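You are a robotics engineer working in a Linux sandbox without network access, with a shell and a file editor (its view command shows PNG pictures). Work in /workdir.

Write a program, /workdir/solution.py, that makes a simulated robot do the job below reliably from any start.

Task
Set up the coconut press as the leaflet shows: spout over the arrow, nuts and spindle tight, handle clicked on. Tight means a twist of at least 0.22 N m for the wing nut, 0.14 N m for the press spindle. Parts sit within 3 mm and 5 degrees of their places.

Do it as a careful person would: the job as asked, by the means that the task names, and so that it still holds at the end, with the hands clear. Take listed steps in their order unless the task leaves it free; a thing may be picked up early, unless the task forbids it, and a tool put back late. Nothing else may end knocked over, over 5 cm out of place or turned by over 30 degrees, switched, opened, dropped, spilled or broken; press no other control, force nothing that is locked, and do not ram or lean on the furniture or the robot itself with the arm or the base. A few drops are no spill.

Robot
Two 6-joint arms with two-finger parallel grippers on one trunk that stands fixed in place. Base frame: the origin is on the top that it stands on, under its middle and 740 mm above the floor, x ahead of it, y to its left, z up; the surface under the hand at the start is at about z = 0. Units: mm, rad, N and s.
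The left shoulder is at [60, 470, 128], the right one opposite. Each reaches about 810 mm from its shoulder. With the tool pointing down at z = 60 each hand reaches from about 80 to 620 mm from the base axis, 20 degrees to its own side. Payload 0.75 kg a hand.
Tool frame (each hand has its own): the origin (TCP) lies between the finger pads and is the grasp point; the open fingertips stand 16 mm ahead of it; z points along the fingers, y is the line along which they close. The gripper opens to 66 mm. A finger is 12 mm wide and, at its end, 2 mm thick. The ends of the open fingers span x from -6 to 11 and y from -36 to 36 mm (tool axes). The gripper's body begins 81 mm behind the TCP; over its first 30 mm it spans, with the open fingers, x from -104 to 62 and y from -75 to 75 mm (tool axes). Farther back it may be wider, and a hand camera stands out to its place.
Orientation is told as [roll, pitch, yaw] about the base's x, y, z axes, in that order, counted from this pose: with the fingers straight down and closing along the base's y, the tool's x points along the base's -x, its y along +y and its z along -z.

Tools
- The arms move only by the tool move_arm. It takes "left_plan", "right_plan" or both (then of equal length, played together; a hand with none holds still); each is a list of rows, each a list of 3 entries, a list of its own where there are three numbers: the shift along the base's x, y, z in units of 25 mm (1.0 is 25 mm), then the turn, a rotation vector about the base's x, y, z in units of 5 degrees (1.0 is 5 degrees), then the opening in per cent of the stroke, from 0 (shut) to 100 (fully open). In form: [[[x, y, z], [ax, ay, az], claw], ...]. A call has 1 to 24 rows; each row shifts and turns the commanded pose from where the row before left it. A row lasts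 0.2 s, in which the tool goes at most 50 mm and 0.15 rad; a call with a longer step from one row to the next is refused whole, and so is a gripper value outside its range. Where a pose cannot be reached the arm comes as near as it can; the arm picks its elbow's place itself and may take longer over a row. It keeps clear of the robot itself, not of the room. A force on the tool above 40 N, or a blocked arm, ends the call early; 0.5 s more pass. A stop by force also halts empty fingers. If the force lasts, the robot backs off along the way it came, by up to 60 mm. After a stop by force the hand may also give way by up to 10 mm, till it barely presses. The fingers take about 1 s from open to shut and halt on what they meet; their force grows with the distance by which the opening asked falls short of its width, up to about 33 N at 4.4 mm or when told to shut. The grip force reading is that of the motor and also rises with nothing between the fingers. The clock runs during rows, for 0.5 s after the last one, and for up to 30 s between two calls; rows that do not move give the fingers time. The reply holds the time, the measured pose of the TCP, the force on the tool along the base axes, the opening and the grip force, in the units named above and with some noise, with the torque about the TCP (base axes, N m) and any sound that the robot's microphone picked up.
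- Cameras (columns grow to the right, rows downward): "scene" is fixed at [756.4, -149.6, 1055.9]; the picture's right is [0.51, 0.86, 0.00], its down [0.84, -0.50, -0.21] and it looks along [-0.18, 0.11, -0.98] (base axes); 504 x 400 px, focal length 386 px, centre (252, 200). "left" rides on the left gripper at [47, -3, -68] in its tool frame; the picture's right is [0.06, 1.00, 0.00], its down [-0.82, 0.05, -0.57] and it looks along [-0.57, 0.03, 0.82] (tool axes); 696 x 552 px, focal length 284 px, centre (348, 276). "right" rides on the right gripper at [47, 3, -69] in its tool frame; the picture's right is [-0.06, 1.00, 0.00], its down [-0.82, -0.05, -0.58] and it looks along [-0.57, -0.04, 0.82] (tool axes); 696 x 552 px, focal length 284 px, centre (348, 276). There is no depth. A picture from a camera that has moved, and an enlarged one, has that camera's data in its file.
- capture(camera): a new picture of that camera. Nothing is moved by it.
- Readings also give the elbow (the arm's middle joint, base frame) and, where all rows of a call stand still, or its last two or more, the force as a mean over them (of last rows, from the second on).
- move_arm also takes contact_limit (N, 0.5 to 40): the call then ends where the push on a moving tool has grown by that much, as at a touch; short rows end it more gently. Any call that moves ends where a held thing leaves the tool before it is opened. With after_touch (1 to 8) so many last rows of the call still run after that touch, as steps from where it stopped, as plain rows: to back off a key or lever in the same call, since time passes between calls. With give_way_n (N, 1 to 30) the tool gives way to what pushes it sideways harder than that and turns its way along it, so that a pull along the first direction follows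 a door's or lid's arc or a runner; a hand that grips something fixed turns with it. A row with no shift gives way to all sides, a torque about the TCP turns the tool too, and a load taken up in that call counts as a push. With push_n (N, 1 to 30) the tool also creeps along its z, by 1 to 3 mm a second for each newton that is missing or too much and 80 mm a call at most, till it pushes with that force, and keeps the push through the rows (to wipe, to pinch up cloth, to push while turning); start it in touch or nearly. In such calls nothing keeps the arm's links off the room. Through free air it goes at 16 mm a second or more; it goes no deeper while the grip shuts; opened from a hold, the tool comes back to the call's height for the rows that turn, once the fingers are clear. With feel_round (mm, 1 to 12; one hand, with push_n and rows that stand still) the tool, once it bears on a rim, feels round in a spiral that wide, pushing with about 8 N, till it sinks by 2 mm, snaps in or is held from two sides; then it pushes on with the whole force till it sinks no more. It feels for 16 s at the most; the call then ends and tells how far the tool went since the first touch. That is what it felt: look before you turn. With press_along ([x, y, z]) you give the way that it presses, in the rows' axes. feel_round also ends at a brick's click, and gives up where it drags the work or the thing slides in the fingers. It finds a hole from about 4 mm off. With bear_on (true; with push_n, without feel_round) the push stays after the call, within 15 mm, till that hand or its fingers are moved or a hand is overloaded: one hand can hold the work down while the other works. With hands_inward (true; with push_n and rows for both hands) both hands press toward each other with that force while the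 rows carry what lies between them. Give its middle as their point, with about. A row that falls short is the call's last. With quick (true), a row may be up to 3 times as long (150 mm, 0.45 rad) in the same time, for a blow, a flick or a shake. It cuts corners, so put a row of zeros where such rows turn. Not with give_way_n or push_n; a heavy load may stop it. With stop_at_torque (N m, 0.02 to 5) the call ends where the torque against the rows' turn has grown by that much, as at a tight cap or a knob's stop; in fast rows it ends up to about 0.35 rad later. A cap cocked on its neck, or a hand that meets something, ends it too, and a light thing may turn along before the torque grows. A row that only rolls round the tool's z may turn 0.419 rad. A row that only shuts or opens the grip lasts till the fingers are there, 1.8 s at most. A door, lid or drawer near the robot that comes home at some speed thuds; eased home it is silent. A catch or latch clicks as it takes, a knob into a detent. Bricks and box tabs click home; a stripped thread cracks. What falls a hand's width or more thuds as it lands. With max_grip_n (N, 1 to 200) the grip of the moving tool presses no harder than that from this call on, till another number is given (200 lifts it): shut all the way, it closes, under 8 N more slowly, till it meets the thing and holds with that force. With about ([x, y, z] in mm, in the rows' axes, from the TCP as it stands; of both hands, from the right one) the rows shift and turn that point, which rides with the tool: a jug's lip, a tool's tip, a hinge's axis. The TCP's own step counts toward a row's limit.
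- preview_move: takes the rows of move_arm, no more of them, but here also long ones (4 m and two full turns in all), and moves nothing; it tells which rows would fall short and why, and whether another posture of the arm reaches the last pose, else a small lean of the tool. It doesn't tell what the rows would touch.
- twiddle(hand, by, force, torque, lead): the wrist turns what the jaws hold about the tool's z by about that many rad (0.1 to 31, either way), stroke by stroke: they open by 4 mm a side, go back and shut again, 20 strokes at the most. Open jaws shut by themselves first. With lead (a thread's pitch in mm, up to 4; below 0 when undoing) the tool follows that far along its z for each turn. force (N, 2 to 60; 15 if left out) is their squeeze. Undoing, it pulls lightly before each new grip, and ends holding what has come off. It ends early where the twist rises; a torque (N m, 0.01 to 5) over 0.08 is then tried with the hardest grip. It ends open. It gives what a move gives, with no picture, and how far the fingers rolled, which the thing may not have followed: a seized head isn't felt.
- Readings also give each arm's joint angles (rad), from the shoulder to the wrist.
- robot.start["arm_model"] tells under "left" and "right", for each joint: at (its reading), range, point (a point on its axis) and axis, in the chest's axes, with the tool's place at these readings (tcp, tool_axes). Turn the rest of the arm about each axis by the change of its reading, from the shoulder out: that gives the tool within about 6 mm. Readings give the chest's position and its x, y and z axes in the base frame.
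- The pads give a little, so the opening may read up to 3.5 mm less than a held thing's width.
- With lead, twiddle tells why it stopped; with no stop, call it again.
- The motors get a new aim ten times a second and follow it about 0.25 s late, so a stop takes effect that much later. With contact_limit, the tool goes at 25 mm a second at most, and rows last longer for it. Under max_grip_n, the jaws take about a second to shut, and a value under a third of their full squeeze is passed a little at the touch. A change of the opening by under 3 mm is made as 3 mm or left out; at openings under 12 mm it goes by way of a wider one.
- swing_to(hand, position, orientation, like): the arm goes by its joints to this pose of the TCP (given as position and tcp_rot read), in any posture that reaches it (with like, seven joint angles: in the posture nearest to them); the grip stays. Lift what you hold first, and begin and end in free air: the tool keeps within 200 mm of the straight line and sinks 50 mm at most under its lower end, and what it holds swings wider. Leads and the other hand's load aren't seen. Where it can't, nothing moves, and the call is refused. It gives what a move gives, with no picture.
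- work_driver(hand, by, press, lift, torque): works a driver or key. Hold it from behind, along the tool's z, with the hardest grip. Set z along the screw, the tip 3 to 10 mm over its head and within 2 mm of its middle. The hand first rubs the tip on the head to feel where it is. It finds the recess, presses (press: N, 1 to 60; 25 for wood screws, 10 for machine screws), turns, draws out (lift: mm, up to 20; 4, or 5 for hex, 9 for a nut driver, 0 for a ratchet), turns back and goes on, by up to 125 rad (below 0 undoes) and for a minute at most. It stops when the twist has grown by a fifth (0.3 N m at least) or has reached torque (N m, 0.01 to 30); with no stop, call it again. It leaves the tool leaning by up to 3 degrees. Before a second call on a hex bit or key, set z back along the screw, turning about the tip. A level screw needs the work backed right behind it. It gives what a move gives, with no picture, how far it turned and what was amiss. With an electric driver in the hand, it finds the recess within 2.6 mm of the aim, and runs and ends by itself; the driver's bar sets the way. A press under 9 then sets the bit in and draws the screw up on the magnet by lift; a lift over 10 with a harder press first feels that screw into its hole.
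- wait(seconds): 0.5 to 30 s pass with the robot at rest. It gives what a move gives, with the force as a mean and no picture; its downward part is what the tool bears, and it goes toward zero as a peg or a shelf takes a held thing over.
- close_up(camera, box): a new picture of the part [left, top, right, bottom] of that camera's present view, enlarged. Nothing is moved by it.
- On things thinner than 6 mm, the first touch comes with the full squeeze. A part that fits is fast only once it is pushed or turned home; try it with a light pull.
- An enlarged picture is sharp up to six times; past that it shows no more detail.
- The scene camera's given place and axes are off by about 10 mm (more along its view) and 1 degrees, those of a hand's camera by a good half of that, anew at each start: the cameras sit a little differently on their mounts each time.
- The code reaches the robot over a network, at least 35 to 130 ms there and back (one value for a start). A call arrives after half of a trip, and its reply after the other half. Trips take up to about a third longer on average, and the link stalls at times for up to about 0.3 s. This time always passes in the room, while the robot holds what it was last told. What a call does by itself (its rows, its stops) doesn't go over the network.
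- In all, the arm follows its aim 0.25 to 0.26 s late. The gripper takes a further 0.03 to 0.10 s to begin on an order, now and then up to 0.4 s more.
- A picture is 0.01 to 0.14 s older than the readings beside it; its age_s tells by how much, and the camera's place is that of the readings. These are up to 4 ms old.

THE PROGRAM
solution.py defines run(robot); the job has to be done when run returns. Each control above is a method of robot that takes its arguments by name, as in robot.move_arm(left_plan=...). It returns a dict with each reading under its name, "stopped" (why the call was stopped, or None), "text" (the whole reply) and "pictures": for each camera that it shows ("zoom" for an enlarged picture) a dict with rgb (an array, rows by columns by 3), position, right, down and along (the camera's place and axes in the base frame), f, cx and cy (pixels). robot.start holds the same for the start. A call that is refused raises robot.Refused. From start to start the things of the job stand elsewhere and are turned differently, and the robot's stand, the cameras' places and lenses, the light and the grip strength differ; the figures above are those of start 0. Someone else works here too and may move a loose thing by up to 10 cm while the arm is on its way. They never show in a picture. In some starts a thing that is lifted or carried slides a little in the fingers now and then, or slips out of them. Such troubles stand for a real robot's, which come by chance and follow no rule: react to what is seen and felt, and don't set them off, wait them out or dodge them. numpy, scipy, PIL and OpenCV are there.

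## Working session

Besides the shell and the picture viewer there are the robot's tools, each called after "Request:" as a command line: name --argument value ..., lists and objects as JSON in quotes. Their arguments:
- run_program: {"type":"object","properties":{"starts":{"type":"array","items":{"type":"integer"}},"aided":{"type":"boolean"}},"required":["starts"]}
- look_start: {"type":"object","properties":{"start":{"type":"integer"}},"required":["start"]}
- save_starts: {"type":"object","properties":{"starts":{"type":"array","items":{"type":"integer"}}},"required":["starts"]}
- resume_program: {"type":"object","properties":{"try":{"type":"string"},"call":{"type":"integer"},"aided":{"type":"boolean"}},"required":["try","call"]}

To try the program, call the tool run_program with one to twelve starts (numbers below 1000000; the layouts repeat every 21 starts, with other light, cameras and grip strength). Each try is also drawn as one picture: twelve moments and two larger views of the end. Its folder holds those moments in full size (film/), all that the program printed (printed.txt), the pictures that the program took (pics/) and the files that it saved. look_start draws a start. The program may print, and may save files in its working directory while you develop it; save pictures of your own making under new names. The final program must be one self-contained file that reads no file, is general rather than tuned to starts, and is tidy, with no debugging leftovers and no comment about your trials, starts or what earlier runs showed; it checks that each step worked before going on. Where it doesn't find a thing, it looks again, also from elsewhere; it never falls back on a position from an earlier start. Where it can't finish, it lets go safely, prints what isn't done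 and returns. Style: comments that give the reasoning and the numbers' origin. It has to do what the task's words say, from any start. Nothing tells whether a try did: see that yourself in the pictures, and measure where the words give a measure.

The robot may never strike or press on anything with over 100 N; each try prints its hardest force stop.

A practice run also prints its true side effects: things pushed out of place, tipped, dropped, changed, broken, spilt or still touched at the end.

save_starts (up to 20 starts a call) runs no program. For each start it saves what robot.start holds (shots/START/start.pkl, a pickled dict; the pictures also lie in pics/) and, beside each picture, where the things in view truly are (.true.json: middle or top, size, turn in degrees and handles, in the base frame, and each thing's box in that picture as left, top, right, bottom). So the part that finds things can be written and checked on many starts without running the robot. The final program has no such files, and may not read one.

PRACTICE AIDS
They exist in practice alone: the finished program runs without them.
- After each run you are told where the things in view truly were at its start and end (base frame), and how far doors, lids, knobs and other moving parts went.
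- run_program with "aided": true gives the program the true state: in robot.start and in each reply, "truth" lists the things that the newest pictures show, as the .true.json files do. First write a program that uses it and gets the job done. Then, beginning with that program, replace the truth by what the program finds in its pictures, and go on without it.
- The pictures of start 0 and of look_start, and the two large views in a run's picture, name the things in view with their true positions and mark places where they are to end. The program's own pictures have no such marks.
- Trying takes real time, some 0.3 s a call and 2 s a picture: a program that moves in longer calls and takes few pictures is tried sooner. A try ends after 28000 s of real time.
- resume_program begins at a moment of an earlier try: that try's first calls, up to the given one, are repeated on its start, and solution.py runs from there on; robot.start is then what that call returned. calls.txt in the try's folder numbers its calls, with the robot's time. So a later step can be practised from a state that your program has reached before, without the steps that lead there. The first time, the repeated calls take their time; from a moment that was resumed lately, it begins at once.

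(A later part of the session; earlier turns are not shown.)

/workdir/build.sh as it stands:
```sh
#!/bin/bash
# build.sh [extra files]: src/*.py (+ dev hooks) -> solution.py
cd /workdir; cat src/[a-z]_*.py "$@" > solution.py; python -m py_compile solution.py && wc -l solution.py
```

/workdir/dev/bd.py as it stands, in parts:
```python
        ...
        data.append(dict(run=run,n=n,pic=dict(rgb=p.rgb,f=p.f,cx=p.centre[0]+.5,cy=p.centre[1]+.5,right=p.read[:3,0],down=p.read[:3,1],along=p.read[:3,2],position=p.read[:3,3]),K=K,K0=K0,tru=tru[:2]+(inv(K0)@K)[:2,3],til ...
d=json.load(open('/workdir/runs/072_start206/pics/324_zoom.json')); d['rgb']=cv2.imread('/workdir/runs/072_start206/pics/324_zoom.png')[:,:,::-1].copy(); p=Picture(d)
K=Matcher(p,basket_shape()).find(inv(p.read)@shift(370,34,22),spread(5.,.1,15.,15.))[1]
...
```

```bash
cd /workdir; sed -n '/== 5beam/,/== 6nut/p' runs/078_start214/printed.txt | cut -c1-260; echo; sed -n '/== 5beam/,/== 6nut/p' runs/078_start1032/printed.txt | grep -v " sees " | cut -c1-400
```

```text
== 5beam done at call 298, sim 496s real 778s
[298] take wing nut left lean 25/0 at [579.4 335.9  29. ]
   gap 36.7 32.8
   [315] l tilt 0.1 yaw 0.0 off 3.0 h 22.1 xy [-1.8  2.4] f [-3.6, 5.5, -1.9]
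   [318] left sees base 0.00 n5 NO moved [0. 0. 0.] [0. 0. 0.] err [-1.7 -3.9  0. ] yaw -0.2 tilt 0.0/0
   [318] l tilt 0.4 yaw 0.0 off 0.9 h 16.9 xy [-0.6  0.7] f [1.1, -3.1, 1.2]
   [333] left sees wing nut 0.78 n207 moved [ 7.7  0.4 -0.3] [-0.1  2.2 -0. ] err [-1.8 -3.5  0.7] yaw -1.4 tilt 7.5/9
   [333] left sees base 0.00 n4 NO moved [0. 0. 0.] [0. 0. 0.] err [-1.7 -3.9  0. ] yaw -0.2 tilt 0.0/0
   [333] l tilt 7.5 yaw 0.0 off 1.1 h 10.5 xy [-2.2 -1.2] f [-1.7, 2.6, -1.4]
   [335] pressed 3 {}
   [336] left sees base 0.00 n4 NO moved [0. 0. 0.] [0. 0. 0.] err [-1.7 -3.9  0. ] yaw -0.2 tilt 0.0/0
   [336] l tilt 9.9 yaw 0.0 off 2.9 h 10.6 xy [-4.1 -2.5] f [-1.1, 0.8, 2.1]
   [342] left sees wing nut 0.79 n209 moved [-6.  -0.1 -0.1] [ 0.  -1.8 -0. ] err [-2.1 -3.7  0.3] yaw -2.0 tilt 5.1/7
   [342] left sees base 0.00 n3 NO moved [0. 0. 0.] [0. 0. 0.] err [-1.7 -3.9  0. ] yaw -0.2 tilt 0.0/0
   [342] l tilt 5.1 yaw 0.0 off 1.1 h 14.5 xy [1.5 1.4] f [1.6, -2.0, 1.1]
   [355] left sees wing nut 0.81 n206 moved [ 4.4  0.1 -0. ] [-0.1  2.1 -1. ] err [-2.4 -3.6  1.1] yaw -1.6 tilt 4.9/5
   [355] left sees base 0.00 n2 NO moved [0. 0. 0.] [0. 0. 0.] err [-1.7 -3.9  0. ] yaw -0.2 tilt 0.0/0
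   [355] l tilt 4.9 yaw 0.0 off 1.5 h 10.2 xy [-1.9 -1.6] f [-1.2, 2.1, -0.4]
   [361] left sees base 0.00 n6 NO moved [0. 0. 0.] [0. 0. 0.] err [-1.7 -3.9  0. ] yaw -0.2 tilt 0.0/0
   [361] l tilt 0.9 yaw 0.0 off 0.8 h 16.7 xy [-0.3  0.8] f [-1.9, 3.5, -2.2]
   [362] r tilt 0.8 yaw 0.0 off 0.9 h 16.5 xy [-0.5  0.8] f [-1.9, 3.5, -2.2]
   [372] pressed 4 {'feel_round': 2}
   [373] left sees base 0.00 n0 NO moved [0. 0. 0.] [0. 0. 0.] err [-1.7 -3.9  0. ] yaw -0.3 tilt 0.0/0
   [373] l tilt 0.8 yaw 0.0 off 0.4 h 8.0 xy [0.2 0.1] f [-0.2, 2.7, -5.2]
   [374] r tilt 0.6 yaw 0.0 off 0.2 h 7.8 xy [ 0.1 -0. ] f [-0.2, 2.7, -5.2]
   [377] left sees base 0.00 n3 NO moved [0. 0. 0.] [0. 0. 0.] err [-1.8 -3.9  0. ] yaw -0.3 tilt 0.0/0
   [377] SEATED wing nut tilt 0.7 yaw 0.0 off 0.2 h 7.8 xy [ 0.1 -0.1] TRUE rel [ -6. -72. 170.] yaw -65.0 tilt 0
   [385] SEATED wing nut tilt 0.1 yaw 0.0 off 0.3 h 8.2 xy [-0.2 -0.2] TRUE rel [ -6. -72. 170.] yaw -65.0 tilt 0
   [391] SEATED wing nut tilt 0.4 yaw 0.0 off 0.1 h 7.3 xy [-0.2 -0.1] TRUE rel [ -6. -72. 169.] yaw -209.0 tilt 0
   [396] SEATED wing nut tilt 0.5 yaw 0.0 off 0.2 h 6.5 xy [-0.2 -0.1] TRUE rel [ -6. -72. 169.] yaw -29.0 tilt 0
   [404] SEATED wing nut tilt 0.1 yaw 0.0 off 0.1 h 5.4 xy [-0.1 -0. ] TRUE rel [ -6. -72. 167.] yaw -27.0 tilt 0
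   [422] SEATED wing nut tilt 0.2 yaw 0.0 off 0.2 h 3.0 xy [-0.1 -0. ] TRUE rel [ -6. -72. 165.] yaw -27.0 tilt 0
   [439] SEATED wing nut tilt 0.4 yaw 0.0 off 0.2 h 0.5 xy [-0.1  0. ] TRUE rel [ -6. -72. 162.] yaw -29.0 tilt 0
   [446] STOPPED stopped in row 12 (right hand): the torque grew by the amount asked; the commanded pose is now the measured one
   stroke False q5 0.77 twist 0.05 gap 36.7
   [449] SEATED wing nut tilt 0.3 yaw 0.0 off 0.1 h 0.3 xy [-0.1 -0.1] TRUE rel [ -6. -72. 162.] yaw -162.0 tilt 0
   [449] tighten drag 0.07: 0.07/23.8 0.05/23.8 0.03/23.8 0.01/23.8 0.05/23.8 0.07/23.8 0.12/24.1 0.41/24.5 0.45/24.5 -> True lean 0
   [468] SEATED wing nut tilt 0.7 yaw 0.0 off 0.1 h 0.2 xy [-0.  -0.1] TRUE rel [ -6. -72. 162.] yaw -165.0 tilt 0
== 6nut done at call 469, sim 760s real 1208s

== 5beam done at call 315, sim 522s real 786s
[315] take wing nut left lean 35/0 at [562.6 234.5  29. ]
   gap 36.8 33.4
   [336] l tilt 0.5 yaw 0.0 off 1.0 h 21.6 xy [-1.   0.4] f [-3.4, 7.0, -2.5]
   [340] l tilt 0.4 yaw 0.0 off 0.7 h 14.9 xy [0.6 0.5] f [0.0, -1.0, -0.3]
   [348] l tilt 0.8 yaw 0.0 off 0.7 h 7.3 xy [-0.8 -0.3] f [0.5, -2.5, 0.4]
   [351] SEATED wing nut tilt 0.8 yaw 0.0 off 1.0 h 6.8 xy [-1.1 -0.4] TRUE rel [ -2. -73. 170.] yaw -62.0 tilt 0
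   [358] SEATED wing nut tilt 0.2 yaw 0.0 off 0.7 h 7.4 xy [-0.7 -0.1] TRUE rel [ -2. -73. 170.] yaw -62.0 tilt 0
   [364] SEATED wing nut tilt 0.3 yaw 0.0 off 0.3 h 6.4 xy [-0.3 -0. ] TRUE rel [ -2. -72. 169.] yaw -220.0 tilt 0
   [375] SEATED wing nut tilt 0.2 yaw 0.0 off 0.2 h 5.1 xy [-0.2  0.1] TRUE rel [ -2. -72. 167.] yaw -39.0 tilt 0
   [391] SEATED wing nut tilt 0.3 yaw 0.0 off 0.2 h 2.6 xy [-0.2  0.1] TRUE rel [ -2. -72. 165.] yaw -41.0 tilt 0
   [409] SEATED wing nut tilt 0.7 yaw 0.0 off 0.3 h 0.1 xy [-0.2  0.2] TRUE rel [ -2. -72. 162.] yaw -40.0 tilt 0
   [413] STOPPED stopped in row 6 (right hand): the torque grew by the amount asked; the commanded pose is now the measured one
   stroke False q5 -0.75 twist 0.08 gap 36.8
   [416] SEATED wing nut tilt 1.1 yaw 0.0 off 0.2 h 0.3 xy [0.  0.2] TRUE rel [ -2. -72. 162.] yaw -79.0 tilt 0
   [416] tighten drag 0.08: 0.06/23.6 0.04/23.6 0.05/23.6 0.05/23.6 0.09/23.6 0.06/24.0 0.11/24.0 0.25/24.8 0.29/24.8 0.09/24.0   [430] STOPPED stopped in row 1 (right hand): the held thing left the tool; the commanded pose is now the measured one
 -0.02/24.0 0.18/24.8 0.33/24.8 0.44/25.2 -> True lean 0
   [437] SEATED wing nut tilt 0.1 yaw 0.0 off 0.2 h 0.2 xy [-0.1  0.2] TRUE rel [ -2. -72. 162.] yaw -88.0 tilt 0
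== 6nut done at call 438, sim 730s real 1095s
```

```bash
cd /workdir && awk 'length>120' src/*.py; ./build.sh && cp solution.py tmp/solution_079.py && cp -r src tmp/src_079 && sed -n 1,40p solution.py; python -m pyflakes solution.py 2>&1 | head
```

```text
2232 solution.py
"""Sets up the coconut press: pan, basket, bundle, plate, beam, wing nuts, spindle, handle.

Every part is found by fitting its known edges to the pictures. One Kalman filter holds the
parts' poses together with the errors of the cameras and of the arms' readings, so each look
also calibrates the robot. Lengths are in mm; angles are in rad unless a name says deg.
"""
import functools
import itertools

import cv2
import numpy as np
from numpy.linalg import norm
from scipy.spatial import ConvexHull, KDTree
from scipy.spatial.transform import Rotation

DEG = np.pi / 180
UP = np.array([0., 0., 1.])


class Trouble(Exception):
    """A step did not work; the text says how."""


# ---------------------------------------------------------------- geometry

def unit(v):
    v = np.asarray(v, float)
    return v / np.maximum(norm(v, axis=-1, keepdims=True), 1e-12)


def frame(R=None, p=(0, 0, 0)):
    T = np.eye(4)
    if R is not None:
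        T[:3, :3] = R
    T[:3, 3] = p
    return T


def shift(x=0., y=0., z=0.):
    return frame(None, (x, y, z))
python3.13: No module named pyflakes
```

Request:
run_program --starts '[220,221,222,223,224,225,226,227,228,229,230,231]'

```text
start 220: the program ran to its end; ended at 1241 s after 848 calls; force stops 0; side effects: none; picture: runs/079_start220/film.png
truly, at the start (base frame, mm): coconut press base middle [524.0, 72.0, 80.0], turned 104.0 degrees; drip pan middle [613.0, -196.0, 23.0], turned -92.0 degrees; pierced basket middle [363.0, -362.0, 40.0], turned -90.0 degrees; grated coconut bundle middle [498.0, -329.0, 38.0], turned -78.0 degrees; pressing plate middle [622.0, -323.0, 28.0], turned 4.0 degrees; cross beam middle [654.0, 337.0, 41.0], turned 92.0 degrees; wing nut middle [577.0, 270.0, 40.0], turned 92.0 degrees; wing nut middle [574.0, 344.0, 40.0], turned 92.0 degrees; press spindle middle [491.0, 412.0, 49.0], turned 92.0 degrees; red press handle middle [475.0, 301.0, 37.0], turned 92.0 degrees; coconut press leaflet middle [196.0, 71.0, 133.0], turned 96.0 degrees; press parts board middle [530.0, -235.0, 5.0], turned 90.0 degrees
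truly, at the end (base frame, mm): coconut press base middle [372.0, 31.0, 80.0], turned 95.0 degrees; drip pan middle [386.0, 33.0, 31.0], turned 95.0 degrees; pierced basket middle [372.0, 30.0, 57.0], turned -71.0 degrees; pressing plate middle [371.0, 32.0, 95.0], turned 37.0 degrees; cross beam middle [372.0, 32.0, 145.0], turned 96.0 degrees; wing nut middle [365.0, 103.0, 162.0], turned 20.0 degrees; wing nut middle [378.0, -41.0, 162.0], turned 19.0 degrees; press spindle middle [372.0, 32.0, 158.0], turned 66.0 degrees; red press handle middle [372.0, 32.0, 196.0], turned 156.0 degrees; press parts rack middle [553.0, 354.0, 15.0], turned 92.0 degrees; press parts board middle [530.0, -235.0, 5.0], turned 90.0 degrees
The press is set up.

start 221: the program ran to its end; ended at 1271 s after 838 calls; force stops 0; side effects: none; picture: runs/079_start221/film.png
truly, at the start (base frame, mm): coconut press base middle [505.0, 75.0, 80.0], turned 92.0 degrees; drip pan middle [591.0, -173.0, 23.0], turned -99.0 degrees; pierced basket middle [409.0, -368.0, 43.0], turned -63.0 degrees; grated coconut bundle middle [640.0, 36.0, 28.0], turned 32.0 degrees; pressing plate middle [597.0, -340.0, 28.0], turned -153.0 degrees; cross beam middle [640.0, 310.0, 41.0], turned 88.0 degrees; wing nut middle [558.0, 248.0, 40.0], turned 88.0 degrees; wing nut middle [561.0, 323.0, 40.0], turned 88.0 degrees; press spindle middle [484.0, 396.0, 49.0], turned 88.0 degrees; red press handle middle [459.0, 287.0, 37.0], turned 88.0 degrees; coconut press leaflet middle [193.0, 74.0, 133.0], turned 89.0 degrees; press parts board middle [530.0, -235.0, 5.0], turned 90.0 degrees; press parts rack middle [541.0, 334.0, 15.0], turned 88.0 degrees
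truly, at the end (base frame, mm): coconut press base middle [362.0, 25.0, 80.0], turned 89.0 degrees; drip pan middle [378.0, 25.0, 31.0], turned 90.0 degrees; pierced basket middle [362.0, 24.0, 57.0], turned 40.0 degrees; grated coconut bundle middle [362.0, 25.0, 50.0], turned -31.0 degrees; pressing plate middle [362.0, 25.0, 95.0], turned -104.0 degrees; cross beam middle [362.0, 25.0, 145.0], turned 88.0 degrees; wing nut middle [364.0, 97.0, 162.0], turned 32.0 degrees; wing nut middle [361.0, -47.0, 162.0], turned 16.0 degrees; press spindle middle [362.0, 25.0, 158.0], turned 58.0 degrees; red press handle middle [362.0, 25.0, 196.0], turned 148.0 degrees; press parts rack middle [541.0, 334.0, 15.0], turned 88.0 degrees; press parts board middle [530.0, -235.0, 5.0], turned 90.0 degrees
The press is set up.

start 222: the program ran to its end; ended at 1250 s after 864 calls; force stops 0; side effects: none; picture: runs/079_start222/film.png
truly, at the start (base frame, mm): coconut press base middle [527.0, 70.0, 80.0], turned 97.0 degrees; drip pan middle [573.0, -202.0, 23.0], turned 175.0 degrees; pierced basket middle [480.0, -328.0, 45.0], turned 89.0 degrees; grated coconut bundle middle [384.0, -326.0, 28.0], turned 16.0 degrees; pressing plate middle [573.0, -356.0, 28.0], turned 102.0 degrees; cross beam middle [653.0, 313.0, 41.0], turned 85.0 degrees; wing nut middle [567.0, 256.0, 40.0], turned 85.0 degrees; wing nut middle [574.0, 331.0, 40.0], turned 85.0 degrees; press spindle middle [501.0, 408.0, 49.0], turned 85.0 degrees; red press handle middle [471.0, 300.0, 37.0], turned 85.0 degrees; coconut press leaflet middle [178.0, 47.0, 133.0], turned 86.0 degrees; press parts board middle [566.0, -259.0, 5.0], turned 89.0 degrees; press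 parts rack middle [555.0, 342.0, 15.0], turned 85.0 degrees
truly, at the end (base frame, mm): coconut press base middle [348.0, 33.0, 80.0], turned 86.0 degrees; drip pan middle [363.0, 31.0, 31.0], turned 85.0 degrees; pierced basket middle [349.0, 34.0, 57.0], turned 163.0 degrees; grated coconut bundle middle [347.0, 32.0, 50.0], turned -5.0 degrees; pressing plate middle [348.0, 33.0, 95.0], turned 156.0 degrees; cross beam middle [348.0, 33.0, 145.0], turned 86.0 degrees; wing nut middle [344.0, -39.0, 162.0], turned 13.0 degrees; wing nut middle [353.0, 104.0, 162.0], turned 31.0 degrees; press spindle middle [348.0, 33.0, 158.0], turned 61.0 degrees; red press handle middle [348.0, 33.0, 196.0], turned 150.0 degrees; press parts rack middle [555.0, 342.0, 15.0], turned 85.0 degrees; press parts board middle [566.0, -259.0, 5.0], turned 89.0 degrees
Mishap: the pan does not sit right.
The press is set up.

start 223: the program ran to its end; ended at 1319 s after 870 calls; force stops 0; side effects: none; picture: runs/079_start223/film.png
truly, at the start (base frame, mm): coconut press base middle [511.0, 76.0, 80.0], turned 93.0 degrees; drip pan middle [635.0, -149.0, 23.0], turned -87.0 degrees; pierced basket middle [367.0, -299.0, 41.0], turned 63.0 degrees; grated coconut bundle middle [462.0, -194.0, 38.0], turned 88.0 degrees; pressing plate middle [569.0, -347.0, 28.0], turned -14.0 degrees; cross beam middle [659.0, 330.0, 41.0], turned 88.0 degrees; wing nut middle [577.0, 267.0, 40.0], turned 88.0 degrees; wing nut middle [580.0, 342.0, 40.0], turned 88.0 degrees; press spindle middle [502.0, 414.0, 49.0], turned 88.0 degrees; red press handle middle [479.0, 305.0, 37.0], turned 88.0 degrees; coconut press leaflet middle [182.0, 47.0, 133.0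], turned 94.0 degrees; press parts board middle [545.0, -257.0, 5.0], turned 88.0 degrees
truly, at the end (base frame, mm): coconut press base middle [355.0, 34.0, 80.0], turned 92.0 degrees; drip pan middle [369.0, 35.0, 31.0], turned 92.0 degrees; pierced basket middle [354.0, 33.0, 57.0], turned -36.0 degrees; grated coconut bundle middle [356.0, 34.0, 50.0], turned 148.0 degrees; pressing plate middle [354.0, 34.0, 95.0], turned 28.0 degrees; cross beam middle [356.0, 34.0, 145.0], turned 92.0 degrees; wing nut middle [358.0, -38.0, 162.0], turned 8.0 degrees; wing nut middle [352.0, 106.0, 162.0], turned 20.0 degrees; press spindle middle [356.0, 34.0, 158.0], turned 60.0 degrees; red press handle middle [356.0, 34.0, 196.0], turned 151.0 degrees; press parts rack middle [560.0, 353.0, 15.0], turned 88.0 degrees; press parts board middle [545.0, -257.0, 5.0], turned 88.0 degrees
Mishap: the basket is not where it was.
Mishap: the right arm was stopped in row 4 (right hand): the held thing left the tool; the commanded pose is now the measured one.
The press is set up.

start 224: the program ran to its end; ended at 1190 s after 762 calls; force stops 0; side effects: none; picture: runs/079_start224/film.png
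truly, at the start (base frame, mm): coconut press base middle [519.0, 77.0, 80.0], turned 87.0 degrees; drip pan middle [604.0, -168.0, 23.0], turned 100.0 degrees; pierced basket middle [405.0, -316.0, 45.0], turned -85.0 degrees; grated coconut bundle middle [499.0, -329.0, 38.0], turned -122.0 degrees; pressing plate middle [631.0, -348.0, 28.0], turned -93.0 degrees; cross beam middle [628.0, 312.0, 41.0], turned 88.0 degrees; wing nut middle [545.0, 250.0, 40.0], turned 88.0 degrees; wing nut middle [548.0, 325.0, 40.0], turned 88.0 degrees; press spindle middle [470.0, 397.0, 49.0], turned 88.0 degrees; red press handle middle [447.0, 288.0, 37.0], turned 88.0 degrees; coconut press leaflet middle [188.0, 48.0, 133.0], turned 96.0 degrees; press parts rack middle [528.0, 335.0, 15.0], turned 88.0 degrees; press parts board middle [533.0, -270.0, 5.0], turned 92.0 degrees
truly, at the end (base frame, mm): coconut press base middle [360.0, 36.0, 80.0], turned 98.0 degrees; drip pan middle [374.0, 38.0, 31.0], turned 98.0 degrees; pierced basket middle [359.0, 36.0, 57.0], turned 27.0 degrees; grated coconut bundle middle [360.0, 34.0, 50.0], turned -119.0 degrees; pressing plate middle [359.0, 36.0, 95.0], turned -54.0 degrees; cross beam middle [359.0, 36.0, 145.0], turned 98.0 degrees; wing nut middle [369.0, -36.0, 162.0], turned 12.0 degrees; wing nut middle [350.0, 107.0, 162.0], turned 9.0 degrees; press spindle middle [359.0, 36.0, 158.0], turned 66.0 degrees; red press handle middle [359.0, 36.0, 196.0], turned 155.0 degrees; press parts rack middle [528.0, 335.0, 15.0], turned 88.0 degrees; press parts board middle [533.0, -270.0, 5.0], turned 92.0 degrees
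Mishap: the beam is not where it was.
The press is set up.

start 225: the program ran to its end; ended at 1365 s after 921 calls; force stops 0; side effects: none; picture: runs/079_start225/film.png
truly, at the start (base frame, mm): coconut press base middle [512.0, 75.0, 80.0], turned 96.0 degrees; drip pan middle [624.0, -151.0, 23.0], turned -112.0 degrees; pierced basket middle [407.0, -312.0, 45.0], turned 96.0 degrees; grated coconut bundle middle [466.0, -178.0, 38.0], turned 87.0 degrees; pressing plate middle [608.0, -352.0, 28.0], turned -33.0 degrees; cross beam middle [644.0, 323.0, 41.0], turned 93.0 degrees; wing nut middle [567.0, 254.0, 40.0], turned 93.0 degrees; wing nut middle [564.0, 329.0, 40.0], turned 93.0 degrees; press spindle middle [481.0, 395.0, 49.0], turned 93.0 degrees; red press handle middle [466.0, 285.0, 37.0], turned 93.0 degrees; coconut press leaflet middle [208.0, 50.0, 133.0], turned 90.0 degrees; press parts board middle [548.0, -242.0, 5.0], turned 87.0 degrees
truly, at the end (base frame, mm): coconut press base middle [376.0, 27.0, 80.0], turned 89.0 degrees; drip pan middle [390.0, 27.0, 31.0], turned 89.0 degrees; pierced basket middle [376.0, 27.0, 57.0], turned -158.0 degrees; pressing plate middle [377.0, 28.0, 95.0], turned -86.0 degrees; cross beam middle [376.0, 27.0, 145.0], turned 90.0 degrees; wing nut middle [375.0, -45.0, 162.0], turned 19.0 degrees; wing nut middle [377.0, 99.0, 162.0], turned 18.0 degrees; press spindle middle [376.0, 27.0, 158.0], turned 1.0 degrees; red press handle middle [376.0, 27.0, 196.0], turned 91.0 degrees; press parts rack middle [543.0, 338.0, 15.0], turned 93.0 degrees; press parts board middle [548.0, -242.0, 5.0], turned 87.0 degrees
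The press is set up.

start 226: the program ran to its end; ended at 1208 s after 851 calls; force stops 0; side effects: none; picture: runs/079_start226/film.png
truly, at the start (base frame, mm): coconut press base middle [519.0, 87.0, 80.0], turned 90.0 degrees; drip pan middle [657.0, -183.0, 23.0], turned 36.0 degrees; pierced basket middle [418.0, -281.0, 45.0], turned -60.0 degrees; grated coconut bundle middle [461.0, -188.0, 38.0], turned 87.0 degrees; pressing plate middle [567.0, -336.0, 28.0], turned -113.0 degrees; cross beam middle [652.0, 322.0, 41.0], turned 91.0 degrees; wing nut middle [573.0, 256.0, 40.0], turned 91.0 degrees; wing nut middle [572.0, 331.0, 40.0], turned 91.0 degrees; press spindle middle [491.0, 400.0, 49.0], turned 91.0 degrees; red press handle middle [473.0, 290.0, 37.0], turned 91.0 degrees; coconut press leaflet middle [196.0, 58.0, 133.0], turned 88.0 degrees; press parts board middle [542.0, -253.0, 5.0], turned 87.0 degrees
truly, at the end (base frame, mm): coconut press base middle [362.0, 34.0, 80.0], turned 89.0 degrees; drip pan middle [376.0, 33.0, 31.0], turned 90.0 degrees; pierced basket middle [362.0, 34.0, 57.0], turned 15.0 degrees; grated coconut bundle middle [363.0, 34.0, 50.0], turned 149.0 degrees; pressing plate middle [363.0, 33.0, 95.0], turned -160.0 degrees; cross beam middle [362.0, 34.0, 145.0], turned 89.0 degrees; wing nut middle [363.0, 106.0, 162.0], turned 15.0 degrees; wing nut middle [360.0, -38.0, 162.0], turned 20.0 degrees; press spindle middle [362.0, 34.0, 158.0], turned 68.0 degrees; red press handle middle [362.0, 34.0, 196.0], turned 158.0 degrees; press parts rack middle [552.0, 341.0, 15.0], turned 91.0 degrees; press parts board middle [542.0, -253.0, 5.0], turned 87.0 degrees
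The press is set up.

start 227: the program ran to its end; ended at 1223 s after 839 calls; force stops 0; side effects: none; picture: runs/079_start227/film.png
truly, at the start (base frame, mm): coconut press base middle [513.0, 69.0, 80.0], turned 95.0 degrees; drip pan middle [662.0, -174.0, 23.0], turned 104.0 degrees; pierced basket middle [420.0, -343.0, 45.0], turned 87.0 degrees; grated coconut bundle middle [510.0, -338.0, 38.0], turned -42.0 degrees; pressing plate middle [619.0, -348.0, 28.0], turned 43.0 degrees; cross beam middle [658.0, 334.0, 41.0], turned 91.0 degrees; wing nut middle [578.0, 268.0, 40.0], turned 91.0 degrees; wing nut middle [577.0, 343.0, 40.0], turned 91.0 degrees; press spindle middle [497.0, 412.0, 49.0], turned 91.0 degrees; red press handle middle [478.0, 302.0, 37.0], turned 91.0 degrees; coconut press leaflet middle [202.0, 80.0, 133.0], turned 91.0 degrees; press parts rack middle [557.0, 353.0, 15.0], turned 91.0 degrees; press parts board middle [543.0, -245.0, 5.0], turned 88.0 degrees
truly, at the end (base frame, mm): coconut press base middle [374.0, 29.0, 80.0], turned 88.0 degrees; drip pan middle [390.0, 28.0, 31.0], turned 88.0 degrees; pierced basket middle [375.0, 29.0, 57.0], turned -168.0 degrees; grated coconut bundle middle [375.0, 29.0, 50.0], turned -45.0 degrees; pressing plate middle [374.0, 30.0, 95.0], turned -6.0 degrees; cross beam middle [375.0, 29.0, 145.0], turned 88.0 degrees; wing nut middle [371.0, -43.0, 162.0], turned 1.0 degrees; wing nut middle [377.0, 101.0, 162.0], turned 36.0 degrees; press spindle middle [375.0, 29.0, 158.0], turned 58.0 degrees; red press handle middle [375.0, 29.0, 196.0], turned 147.0 degrees; press parts rack middle [562.0, 352.0, 15.0], turned 90.0 degrees; press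 parts board middle [543.0, -245.0, 5.0], turned 88.0 degrees
Mishap: the fingers missed the spindle.
The press is set up.

start 228: the program ran to its end; ended at 2655 s after 1020 calls; force stops 0; side effects: none; picture: runs/079_start228/film.png
truly, at the start (base frame, mm): coconut press base middle [509.0, 55.0, 80.0], turned 85.0 degrees; drip pan middle [549.0, -157.0, 23.0], turned -18.0 degrees; pierced basket middle [469.0, -301.0, 45.0], turned -16.0 degrees; grated coconut bundle middle [347.0, -306.0, 28.0], turned -167.0 degrees; pressing plate middle [562.0, -339.0, 28.0], turned 96.0 degrees; cross beam middle [642.0, 287.0, 41.0], turned 89.0 degrees; wing nut middle [560.0, 223.0, 40.0], turned 89.0 degrees; wing nut middle [562.0, 298.0, 40.0], turned 89.0 degrees; press spindle middle [483.0, 370.0, 49.0], turned 89.0 degrees; red press handle middle [461.0, 260.0, 37.0], turned 89.0 degrees; coconut press leaflet middle [187.0, 49.0, 133.0], turned 87.0 degrees; press parts board middle [530.0, -235.0, 5.0], turned 90.0 degrees
truly, at the end (base frame, mm): coconut press base middle [359.0, 25.0, 80.0], turned 88.0 degrees; drip pan middle [373.0, 25.0, 31.0], turned 87.0 degrees; pierced basket middle [359.0, 25.0, 57.0], turned 56.0 degrees; pressing plate middle [360.0, 26.0, 95.0], turned 135.0 degrees; cross beam middle [359.0, 26.0, 145.0], turned 88.0 degrees; wing nut middle [560.0, 223.0, 40.0], turned 89.0 degrees; wing nut middle [352.0, -15.0, 162.0], turned 151.0 degrees; press spindle middle [483.0, 370.0, 49.0], turned 89.0 degrees; red press handle middle [461.0, 260.0, 37.0], turned 89.0 degrees; press parts rack middle [542.0, 309.0, 15.0], turned 89.0 degrees; press parts board middle [530.0, -235.0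, 5.0], turned 90.0 degrees
Mishap: the wing nut is not in the hand as it was.
Mishap: the wing nut is out of reach.
Mishap: the wing nut is out of reach.
Mishap: the wing nut was not found.
Mishap: the wing nut is out of reach.
Gave up: the wing nut is out of reach. Not done: wing nut, wing nut, spindle, handle, the last check.

start 229: the program ran to its end; ended at 1252 s after 837 calls; force stops 0; side effects: none; picture: runs/079_start229/film.png
truly, at the start (base frame, mm): coconut press base middle [515.0, 67.0, 80.0], turned 96.0 degrees; drip pan middle [637.0, -161.0, 23.0], turned -153.0 degrees; pierced basket middle [382.0, -298.0, 45.0], turned -133.0 degrees; grated coconut bundle middle [517.0, -184.0, 38.0], turned -88.0 degrees; pressing plate middle [593.0, -318.0, 28.0], turned -104.0 degrees; cross beam middle [654.0, 304.0, 41.0], turned 88.0 degrees; wing nut middle [571.0, 242.0, 40.0], turned 88.0 degrees; wing nut middle [574.0, 317.0, 40.0], turned 88.0 degrees; press spindle middle [497.0, 390.0, 49.0], turned 88.0 degrees; red press handle middle [473.0, 281.0, 37.0], turned 88.0 degrees; coconut press leaflet middle [185.0, 39.0, 133.0], turned 95.0 degrees; press parts board middle [530.0, -235.0, 5.0], turned 90.0 degrees; press parts rack middle [555.0, 328.0, 15.0], turned 88.0 degrees
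truly, at the end (base frame, mm): coconut press base middle [358.0, 30.0, 80.0], turned 93.0 degrees; drip pan middle [373.0, 30.0, 31.0], turned 96.0 degrees; pierced basket middle [359.0, 30.0, 57.0], turned -115.0 degrees; pressing plate middle [359.0, 29.0, 95.0], turned -54.0 degrees; cross beam middle [358.0, 30.0, 145.0], turned 93.0 degrees; wing nut middle [363.0, -42.0, 162.0], turned 26.0 degrees; wing nut middle [354.0, 102.0, 162.0], turned 40.0 degrees; press spindle middle [358.0, 30.0, 158.0], turned 34.0 degrees; red press handle middle [358.0, 30.0, 196.0], turned 124.0 degrees; press parts rack middle [555.0, 328.0, 15.0], turned 88.0 degrees; press parts board middle [530.0, -235.0, 5.0], turned 90.0 degrees
Mishap: the bundle is not where it was.
The press is set up.

start 230: the program ran to its end; ended at 1224 s after 768 calls; force stops 0; side effects: none; picture: runs/079_start230/film.png
truly, at the start (base frame, mm): coconut press base middle [528.0, 74.0, 80.0], turned 89.0 degrees; drip pan middle [657.0, -171.0, 23.0], turned 115.0 degrees; pierced basket middle [437.0, -335.0, 45.0], turned 147.0 degrees; grated coconut bundle middle [445.0, -175.0, 38.0], turned 90.0 degrees; pressing plate middle [611.0, -353.0, 28.0], turned -13.0 degrees; cross beam middle [631.0, 313.0, 41.0], turned 89.0 degrees; wing nut middle [550.0, 250.0, 40.0], turned 89.0 degrees; wing nut middle [551.0, 325.0, 40.0], turned 89.0 degrees; press spindle middle [473.0, 396.0, 49.0], turned 89.0 degrees; red press handle middle [451.0, 287.0, 37.0], turned 89.0 degrees; coconut press leaflet middle [174.0, 28.0, 133.0], turned 93.0 degrees; press parts rack middle [532.0, 335.0, 15.0], turned 89.0 degrees; press parts board middle [530.0,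 -235.0, 5.0], turned 90.0 degrees
truly, at the end (base frame, mm): coconut press base middle [344.0, 26.0, 80.0], turned 93.0 degrees; drip pan middle [359.0, 27.0, 31.0], turned 93.0 degrees; pierced basket middle [344.0, 26.0, 57.0], turned -101.0 degrees; pressing plate middle [344.0, 26.0, 95.0], turned 48.0 degrees; cross beam middle [344.0, 27.0, 145.0], turned 93.0 degrees; wing nut middle [340.0, 98.0, 162.0], turned 19.0 degrees; wing nut middle [349.0, -46.0, 162.0], turned -6.0 degrees; press spindle middle [344.0, 27.0, 158.0], turned 62.0 degrees; red press handle middle [344.0, 27.0, 196.0], turned 151.0 degrees; press parts rack middle [532.0, 335.0, 15.0], turned 89.0 degrees; press parts board middle [530.0, -235.0, 5.0], turned 90.0 degrees
Mishap: the bundle is not where it was.
The press is set up.

start 231: the program ran to its end; ended at 1187 s after 784 calls; force stops 0; side effects: none; picture: runs/079_start231/film.png
truly, at the start (base frame, mm): coconut press base middle [500.0, 50.0, 80.0], turned 90.0 degrees; drip pan middle [614.0, -185.0, 23.0], turned 90.0 degrees; pierced basket middle [363.0, -310.0, 40.0], turned 53.0 degrees; grated coconut bundle middle [635.0, -81.0, 28.0], turned 158.0 degrees; pressing plate middle [571.0, -330.0, 28.0], turned -142.0 degrees; cross beam middle [639.0, 299.0, 41.0], turned 84.0 degrees; wing nut middle [553.0, 243.0, 40.0], turned 84.0 degrees; wing nut middle [561.0, 318.0, 40.0], turned 84.0 degrees; press spindle middle [489.0, 396.0, 49.0], turned 84.0 degrees; red press handle middle [457.0, 289.0, 37.0], turned 84.0 degrees; coconut press leaflet middle [186.0, 49.0, 133.0], turned 89.0 degrees; press parts rack middle [542.0, 330.0, 15.0], turned 84.0 degrees; press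 parts board middle [544.0, -240.0, 5.0], turned 90.0 degrees
truly, at the end (base frame, mm): coconut press base middle [358.0, 22.0, 80.0], turned 90.0 degrees; drip pan middle [372.0, 22.0, 31.0], turned 90.0 degrees; pierced basket middle [357.0, 22.0, 57.0], turned 72.0 degrees; grated coconut bundle middle [358.0, 23.0, 50.0], turned 129.0 degrees; pressing plate middle [358.0, 22.0, 95.0], turned -96.0 degrees; cross beam middle [358.0, 23.0, 145.0], turned 90.0 degrees; wing nut middle [358.0, 94.0, 162.0], turned 11.0 degrees; wing nut middle [358.0, -50.0, 162.0], turned 3.0 degrees; press spindle middle [358.0, 23.0, 158.0], turned -16.0 degrees; red press handle middle [358.0, 23.0, 196.0], turned 74.0 degrees; press parts rack middle [542.0, 330.0, 15.0], turned 84.0 degrees; press parts board middle [544.0, -240.0, 5.0], turned 90.0 degrees
The press is set up.
```

```bash
cd /workdir; cat > dev/mont.py <<'E'
import cv2,numpy as np,sys,os
run=sys.argv[1]; a,n=int(sys.argv[2]),int(sys.argv[3]); W=int(sys.argv[4]) if len(sys.argv)>4 else 380
fs=sorted((int(f.split('_')[0]),f) for f in os.listdir(f'/workdir/runs/{run}/pics') if f.endswith('png') and not f.startswith('000'))
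C=[int(l.split()[0]) for l in open(f'/workdir/runs/{run}/calls.txt') if l.split()[-1] in('close_up','capture')]
sel=[(k,f,c) for (k,f),c in zip(fs,C) if k>=a][:n]; ims=[]; H=W*552//696
for k,f,c in sel:
    im=cv2.resize(cv2.imread(f'/workdir/runs/{run}/pics/{f}'),(W,H),interpolation=cv2.INTER_AREA); im=(255*(im/255.)**.7).astype(np.uint8)
    cv2.putText(im,f'{k} c{c}',(4,20),0,.6,(0,255,255),2); ims.append(im)
per=1520//W; ims+=[0*ims[0]]*(-len(ims)%per)
cv2.imwrite('/workdir/tmp/m.png',np.vstack([np.hstack(ims[i:i+per]) for i in range(0,len(ims),per)]))
print(len(fs),len(C))
E
ls runs/079_start228/pics | grep png | sed 's/_zoom.png//' | sort -n | tr '\n' ' ' | cut -c1-900; python dev/mont.py 079_start228 370 20
```

```text
000_left.png 000_right.png 000_scene.png 006 007 008 009 010 011 012 018_left.png 026_left.png 033_left.png 045_right.png 053_right.png 060_right.png 074 077 100 101 110 111 116 119 123 128 133 153 156 161 164 175 184 190 194 206 209 213 220 225 229 233 238 240 248 266 281 287 292 296 301 304 328 330 355 359 366 370 375 380 386 387 394 395 398 404 407 414 417 421 435 437 456 459 466 467 486 490 495 496 500 504 505 506 508 513 517 522 526 531 534 541 547 556 559 568 575 579 589 594 595 596 597 598 599 601 602 603 604 605 606 607 608 609 610 611 612 613 614 615 616 617 619 625 634 642 646 654 663 671 679 687 691 694 703 707 711 716 719 727 728 729 730 731 732 733 734 735 738 741 748 749 750 751 753 754 755 756 757 761 764 768 773 777 785 789 795 803 810 813 817 823 828 829 830 832 833 834 835 836 837 838 839 843 847 848 849 850 854 858 859 860 862 863 864 865 866 871 878 882 887 893 898 90
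241 241
```

View /workdir/tmp/m.png

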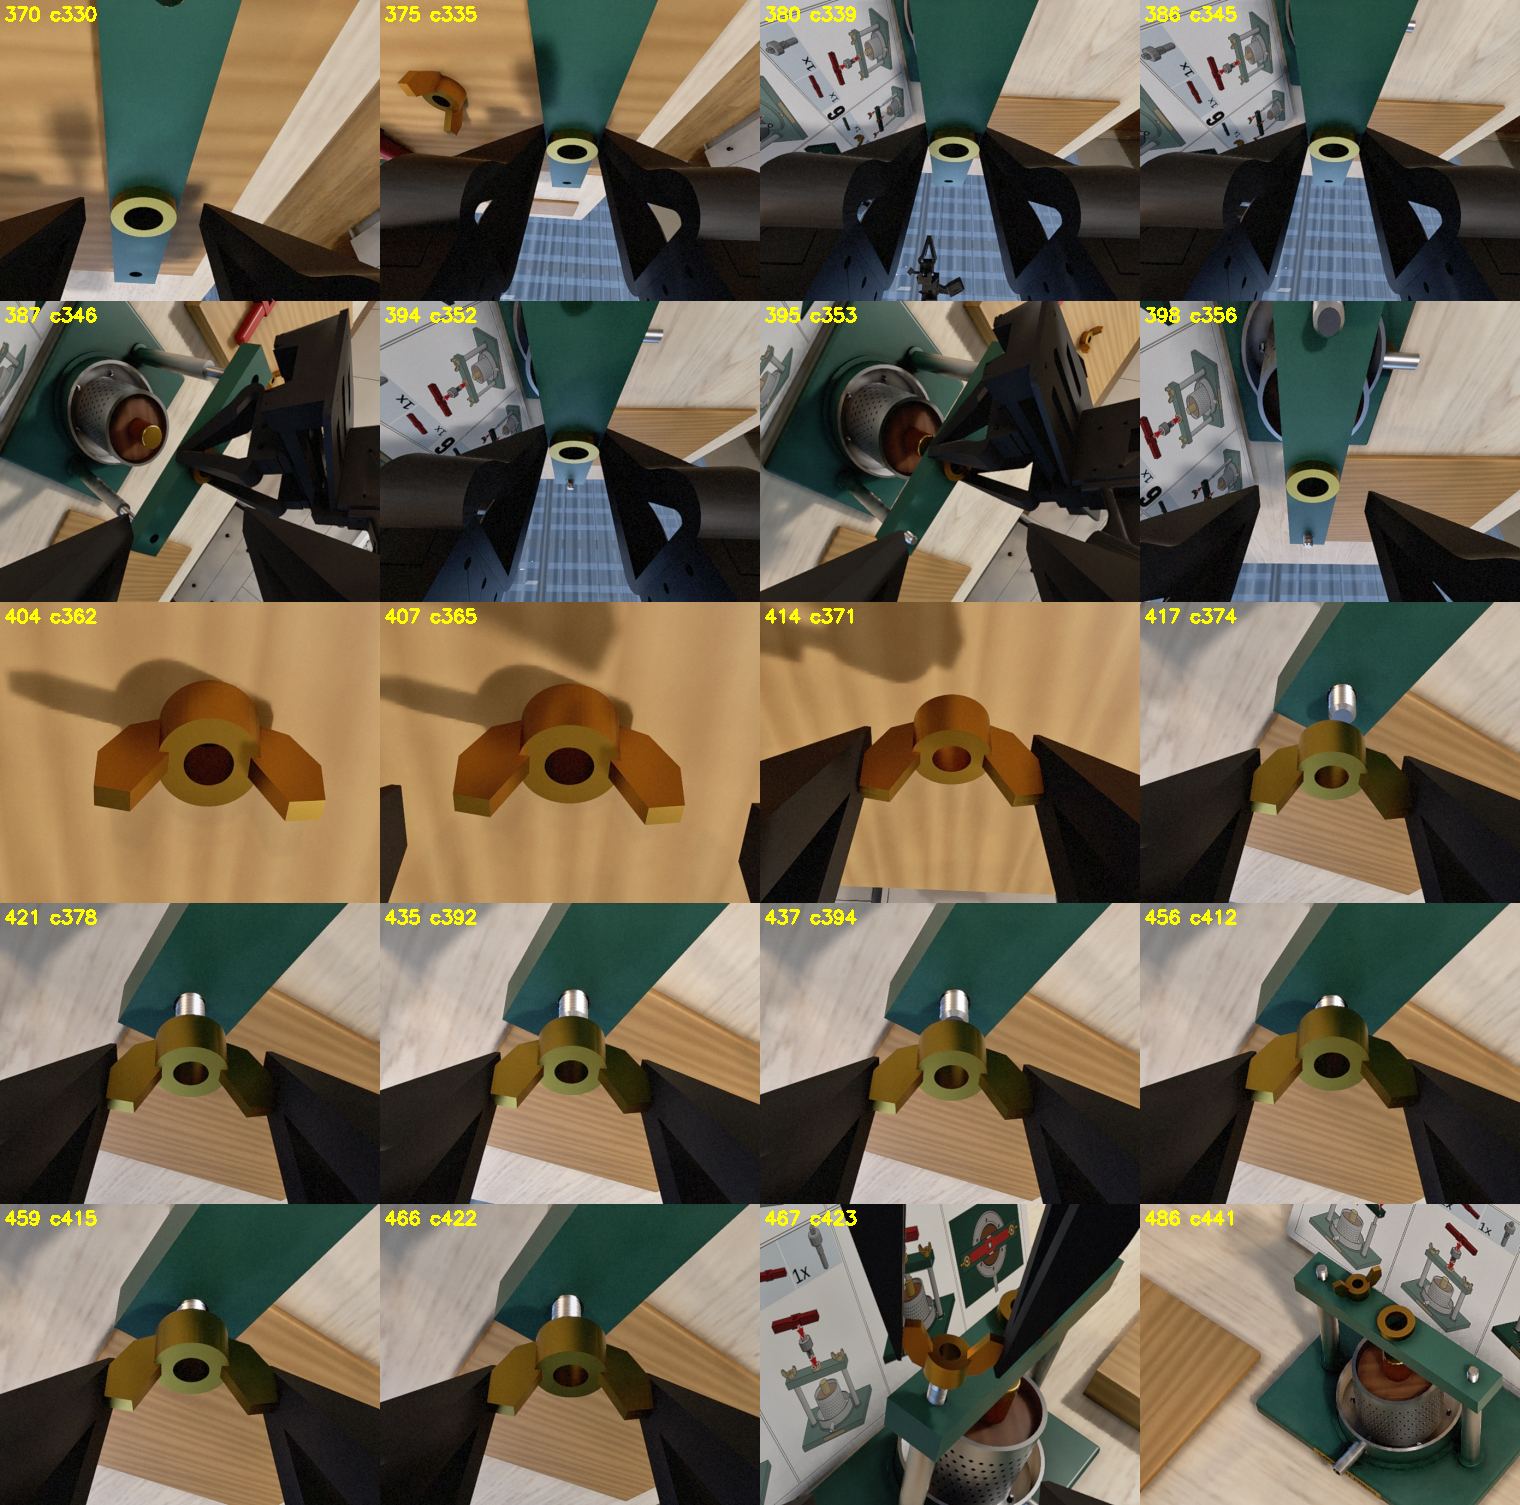

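```bash
cd /workdir && cmp solution.py tmp/solution_079.py && echo same && wc -l src/*.py
```

```text
same
   105 src/a_geometry.py
   306 src/b_shapes.py
   163 src/c_vision.py
   154 src/d_filter.py
   249 src/e_arm.py
   178 src/f_bench.py
   227 src/g_plan.py
   440 src/h_job.py
   410 src/i_press.py
  2232 total
```

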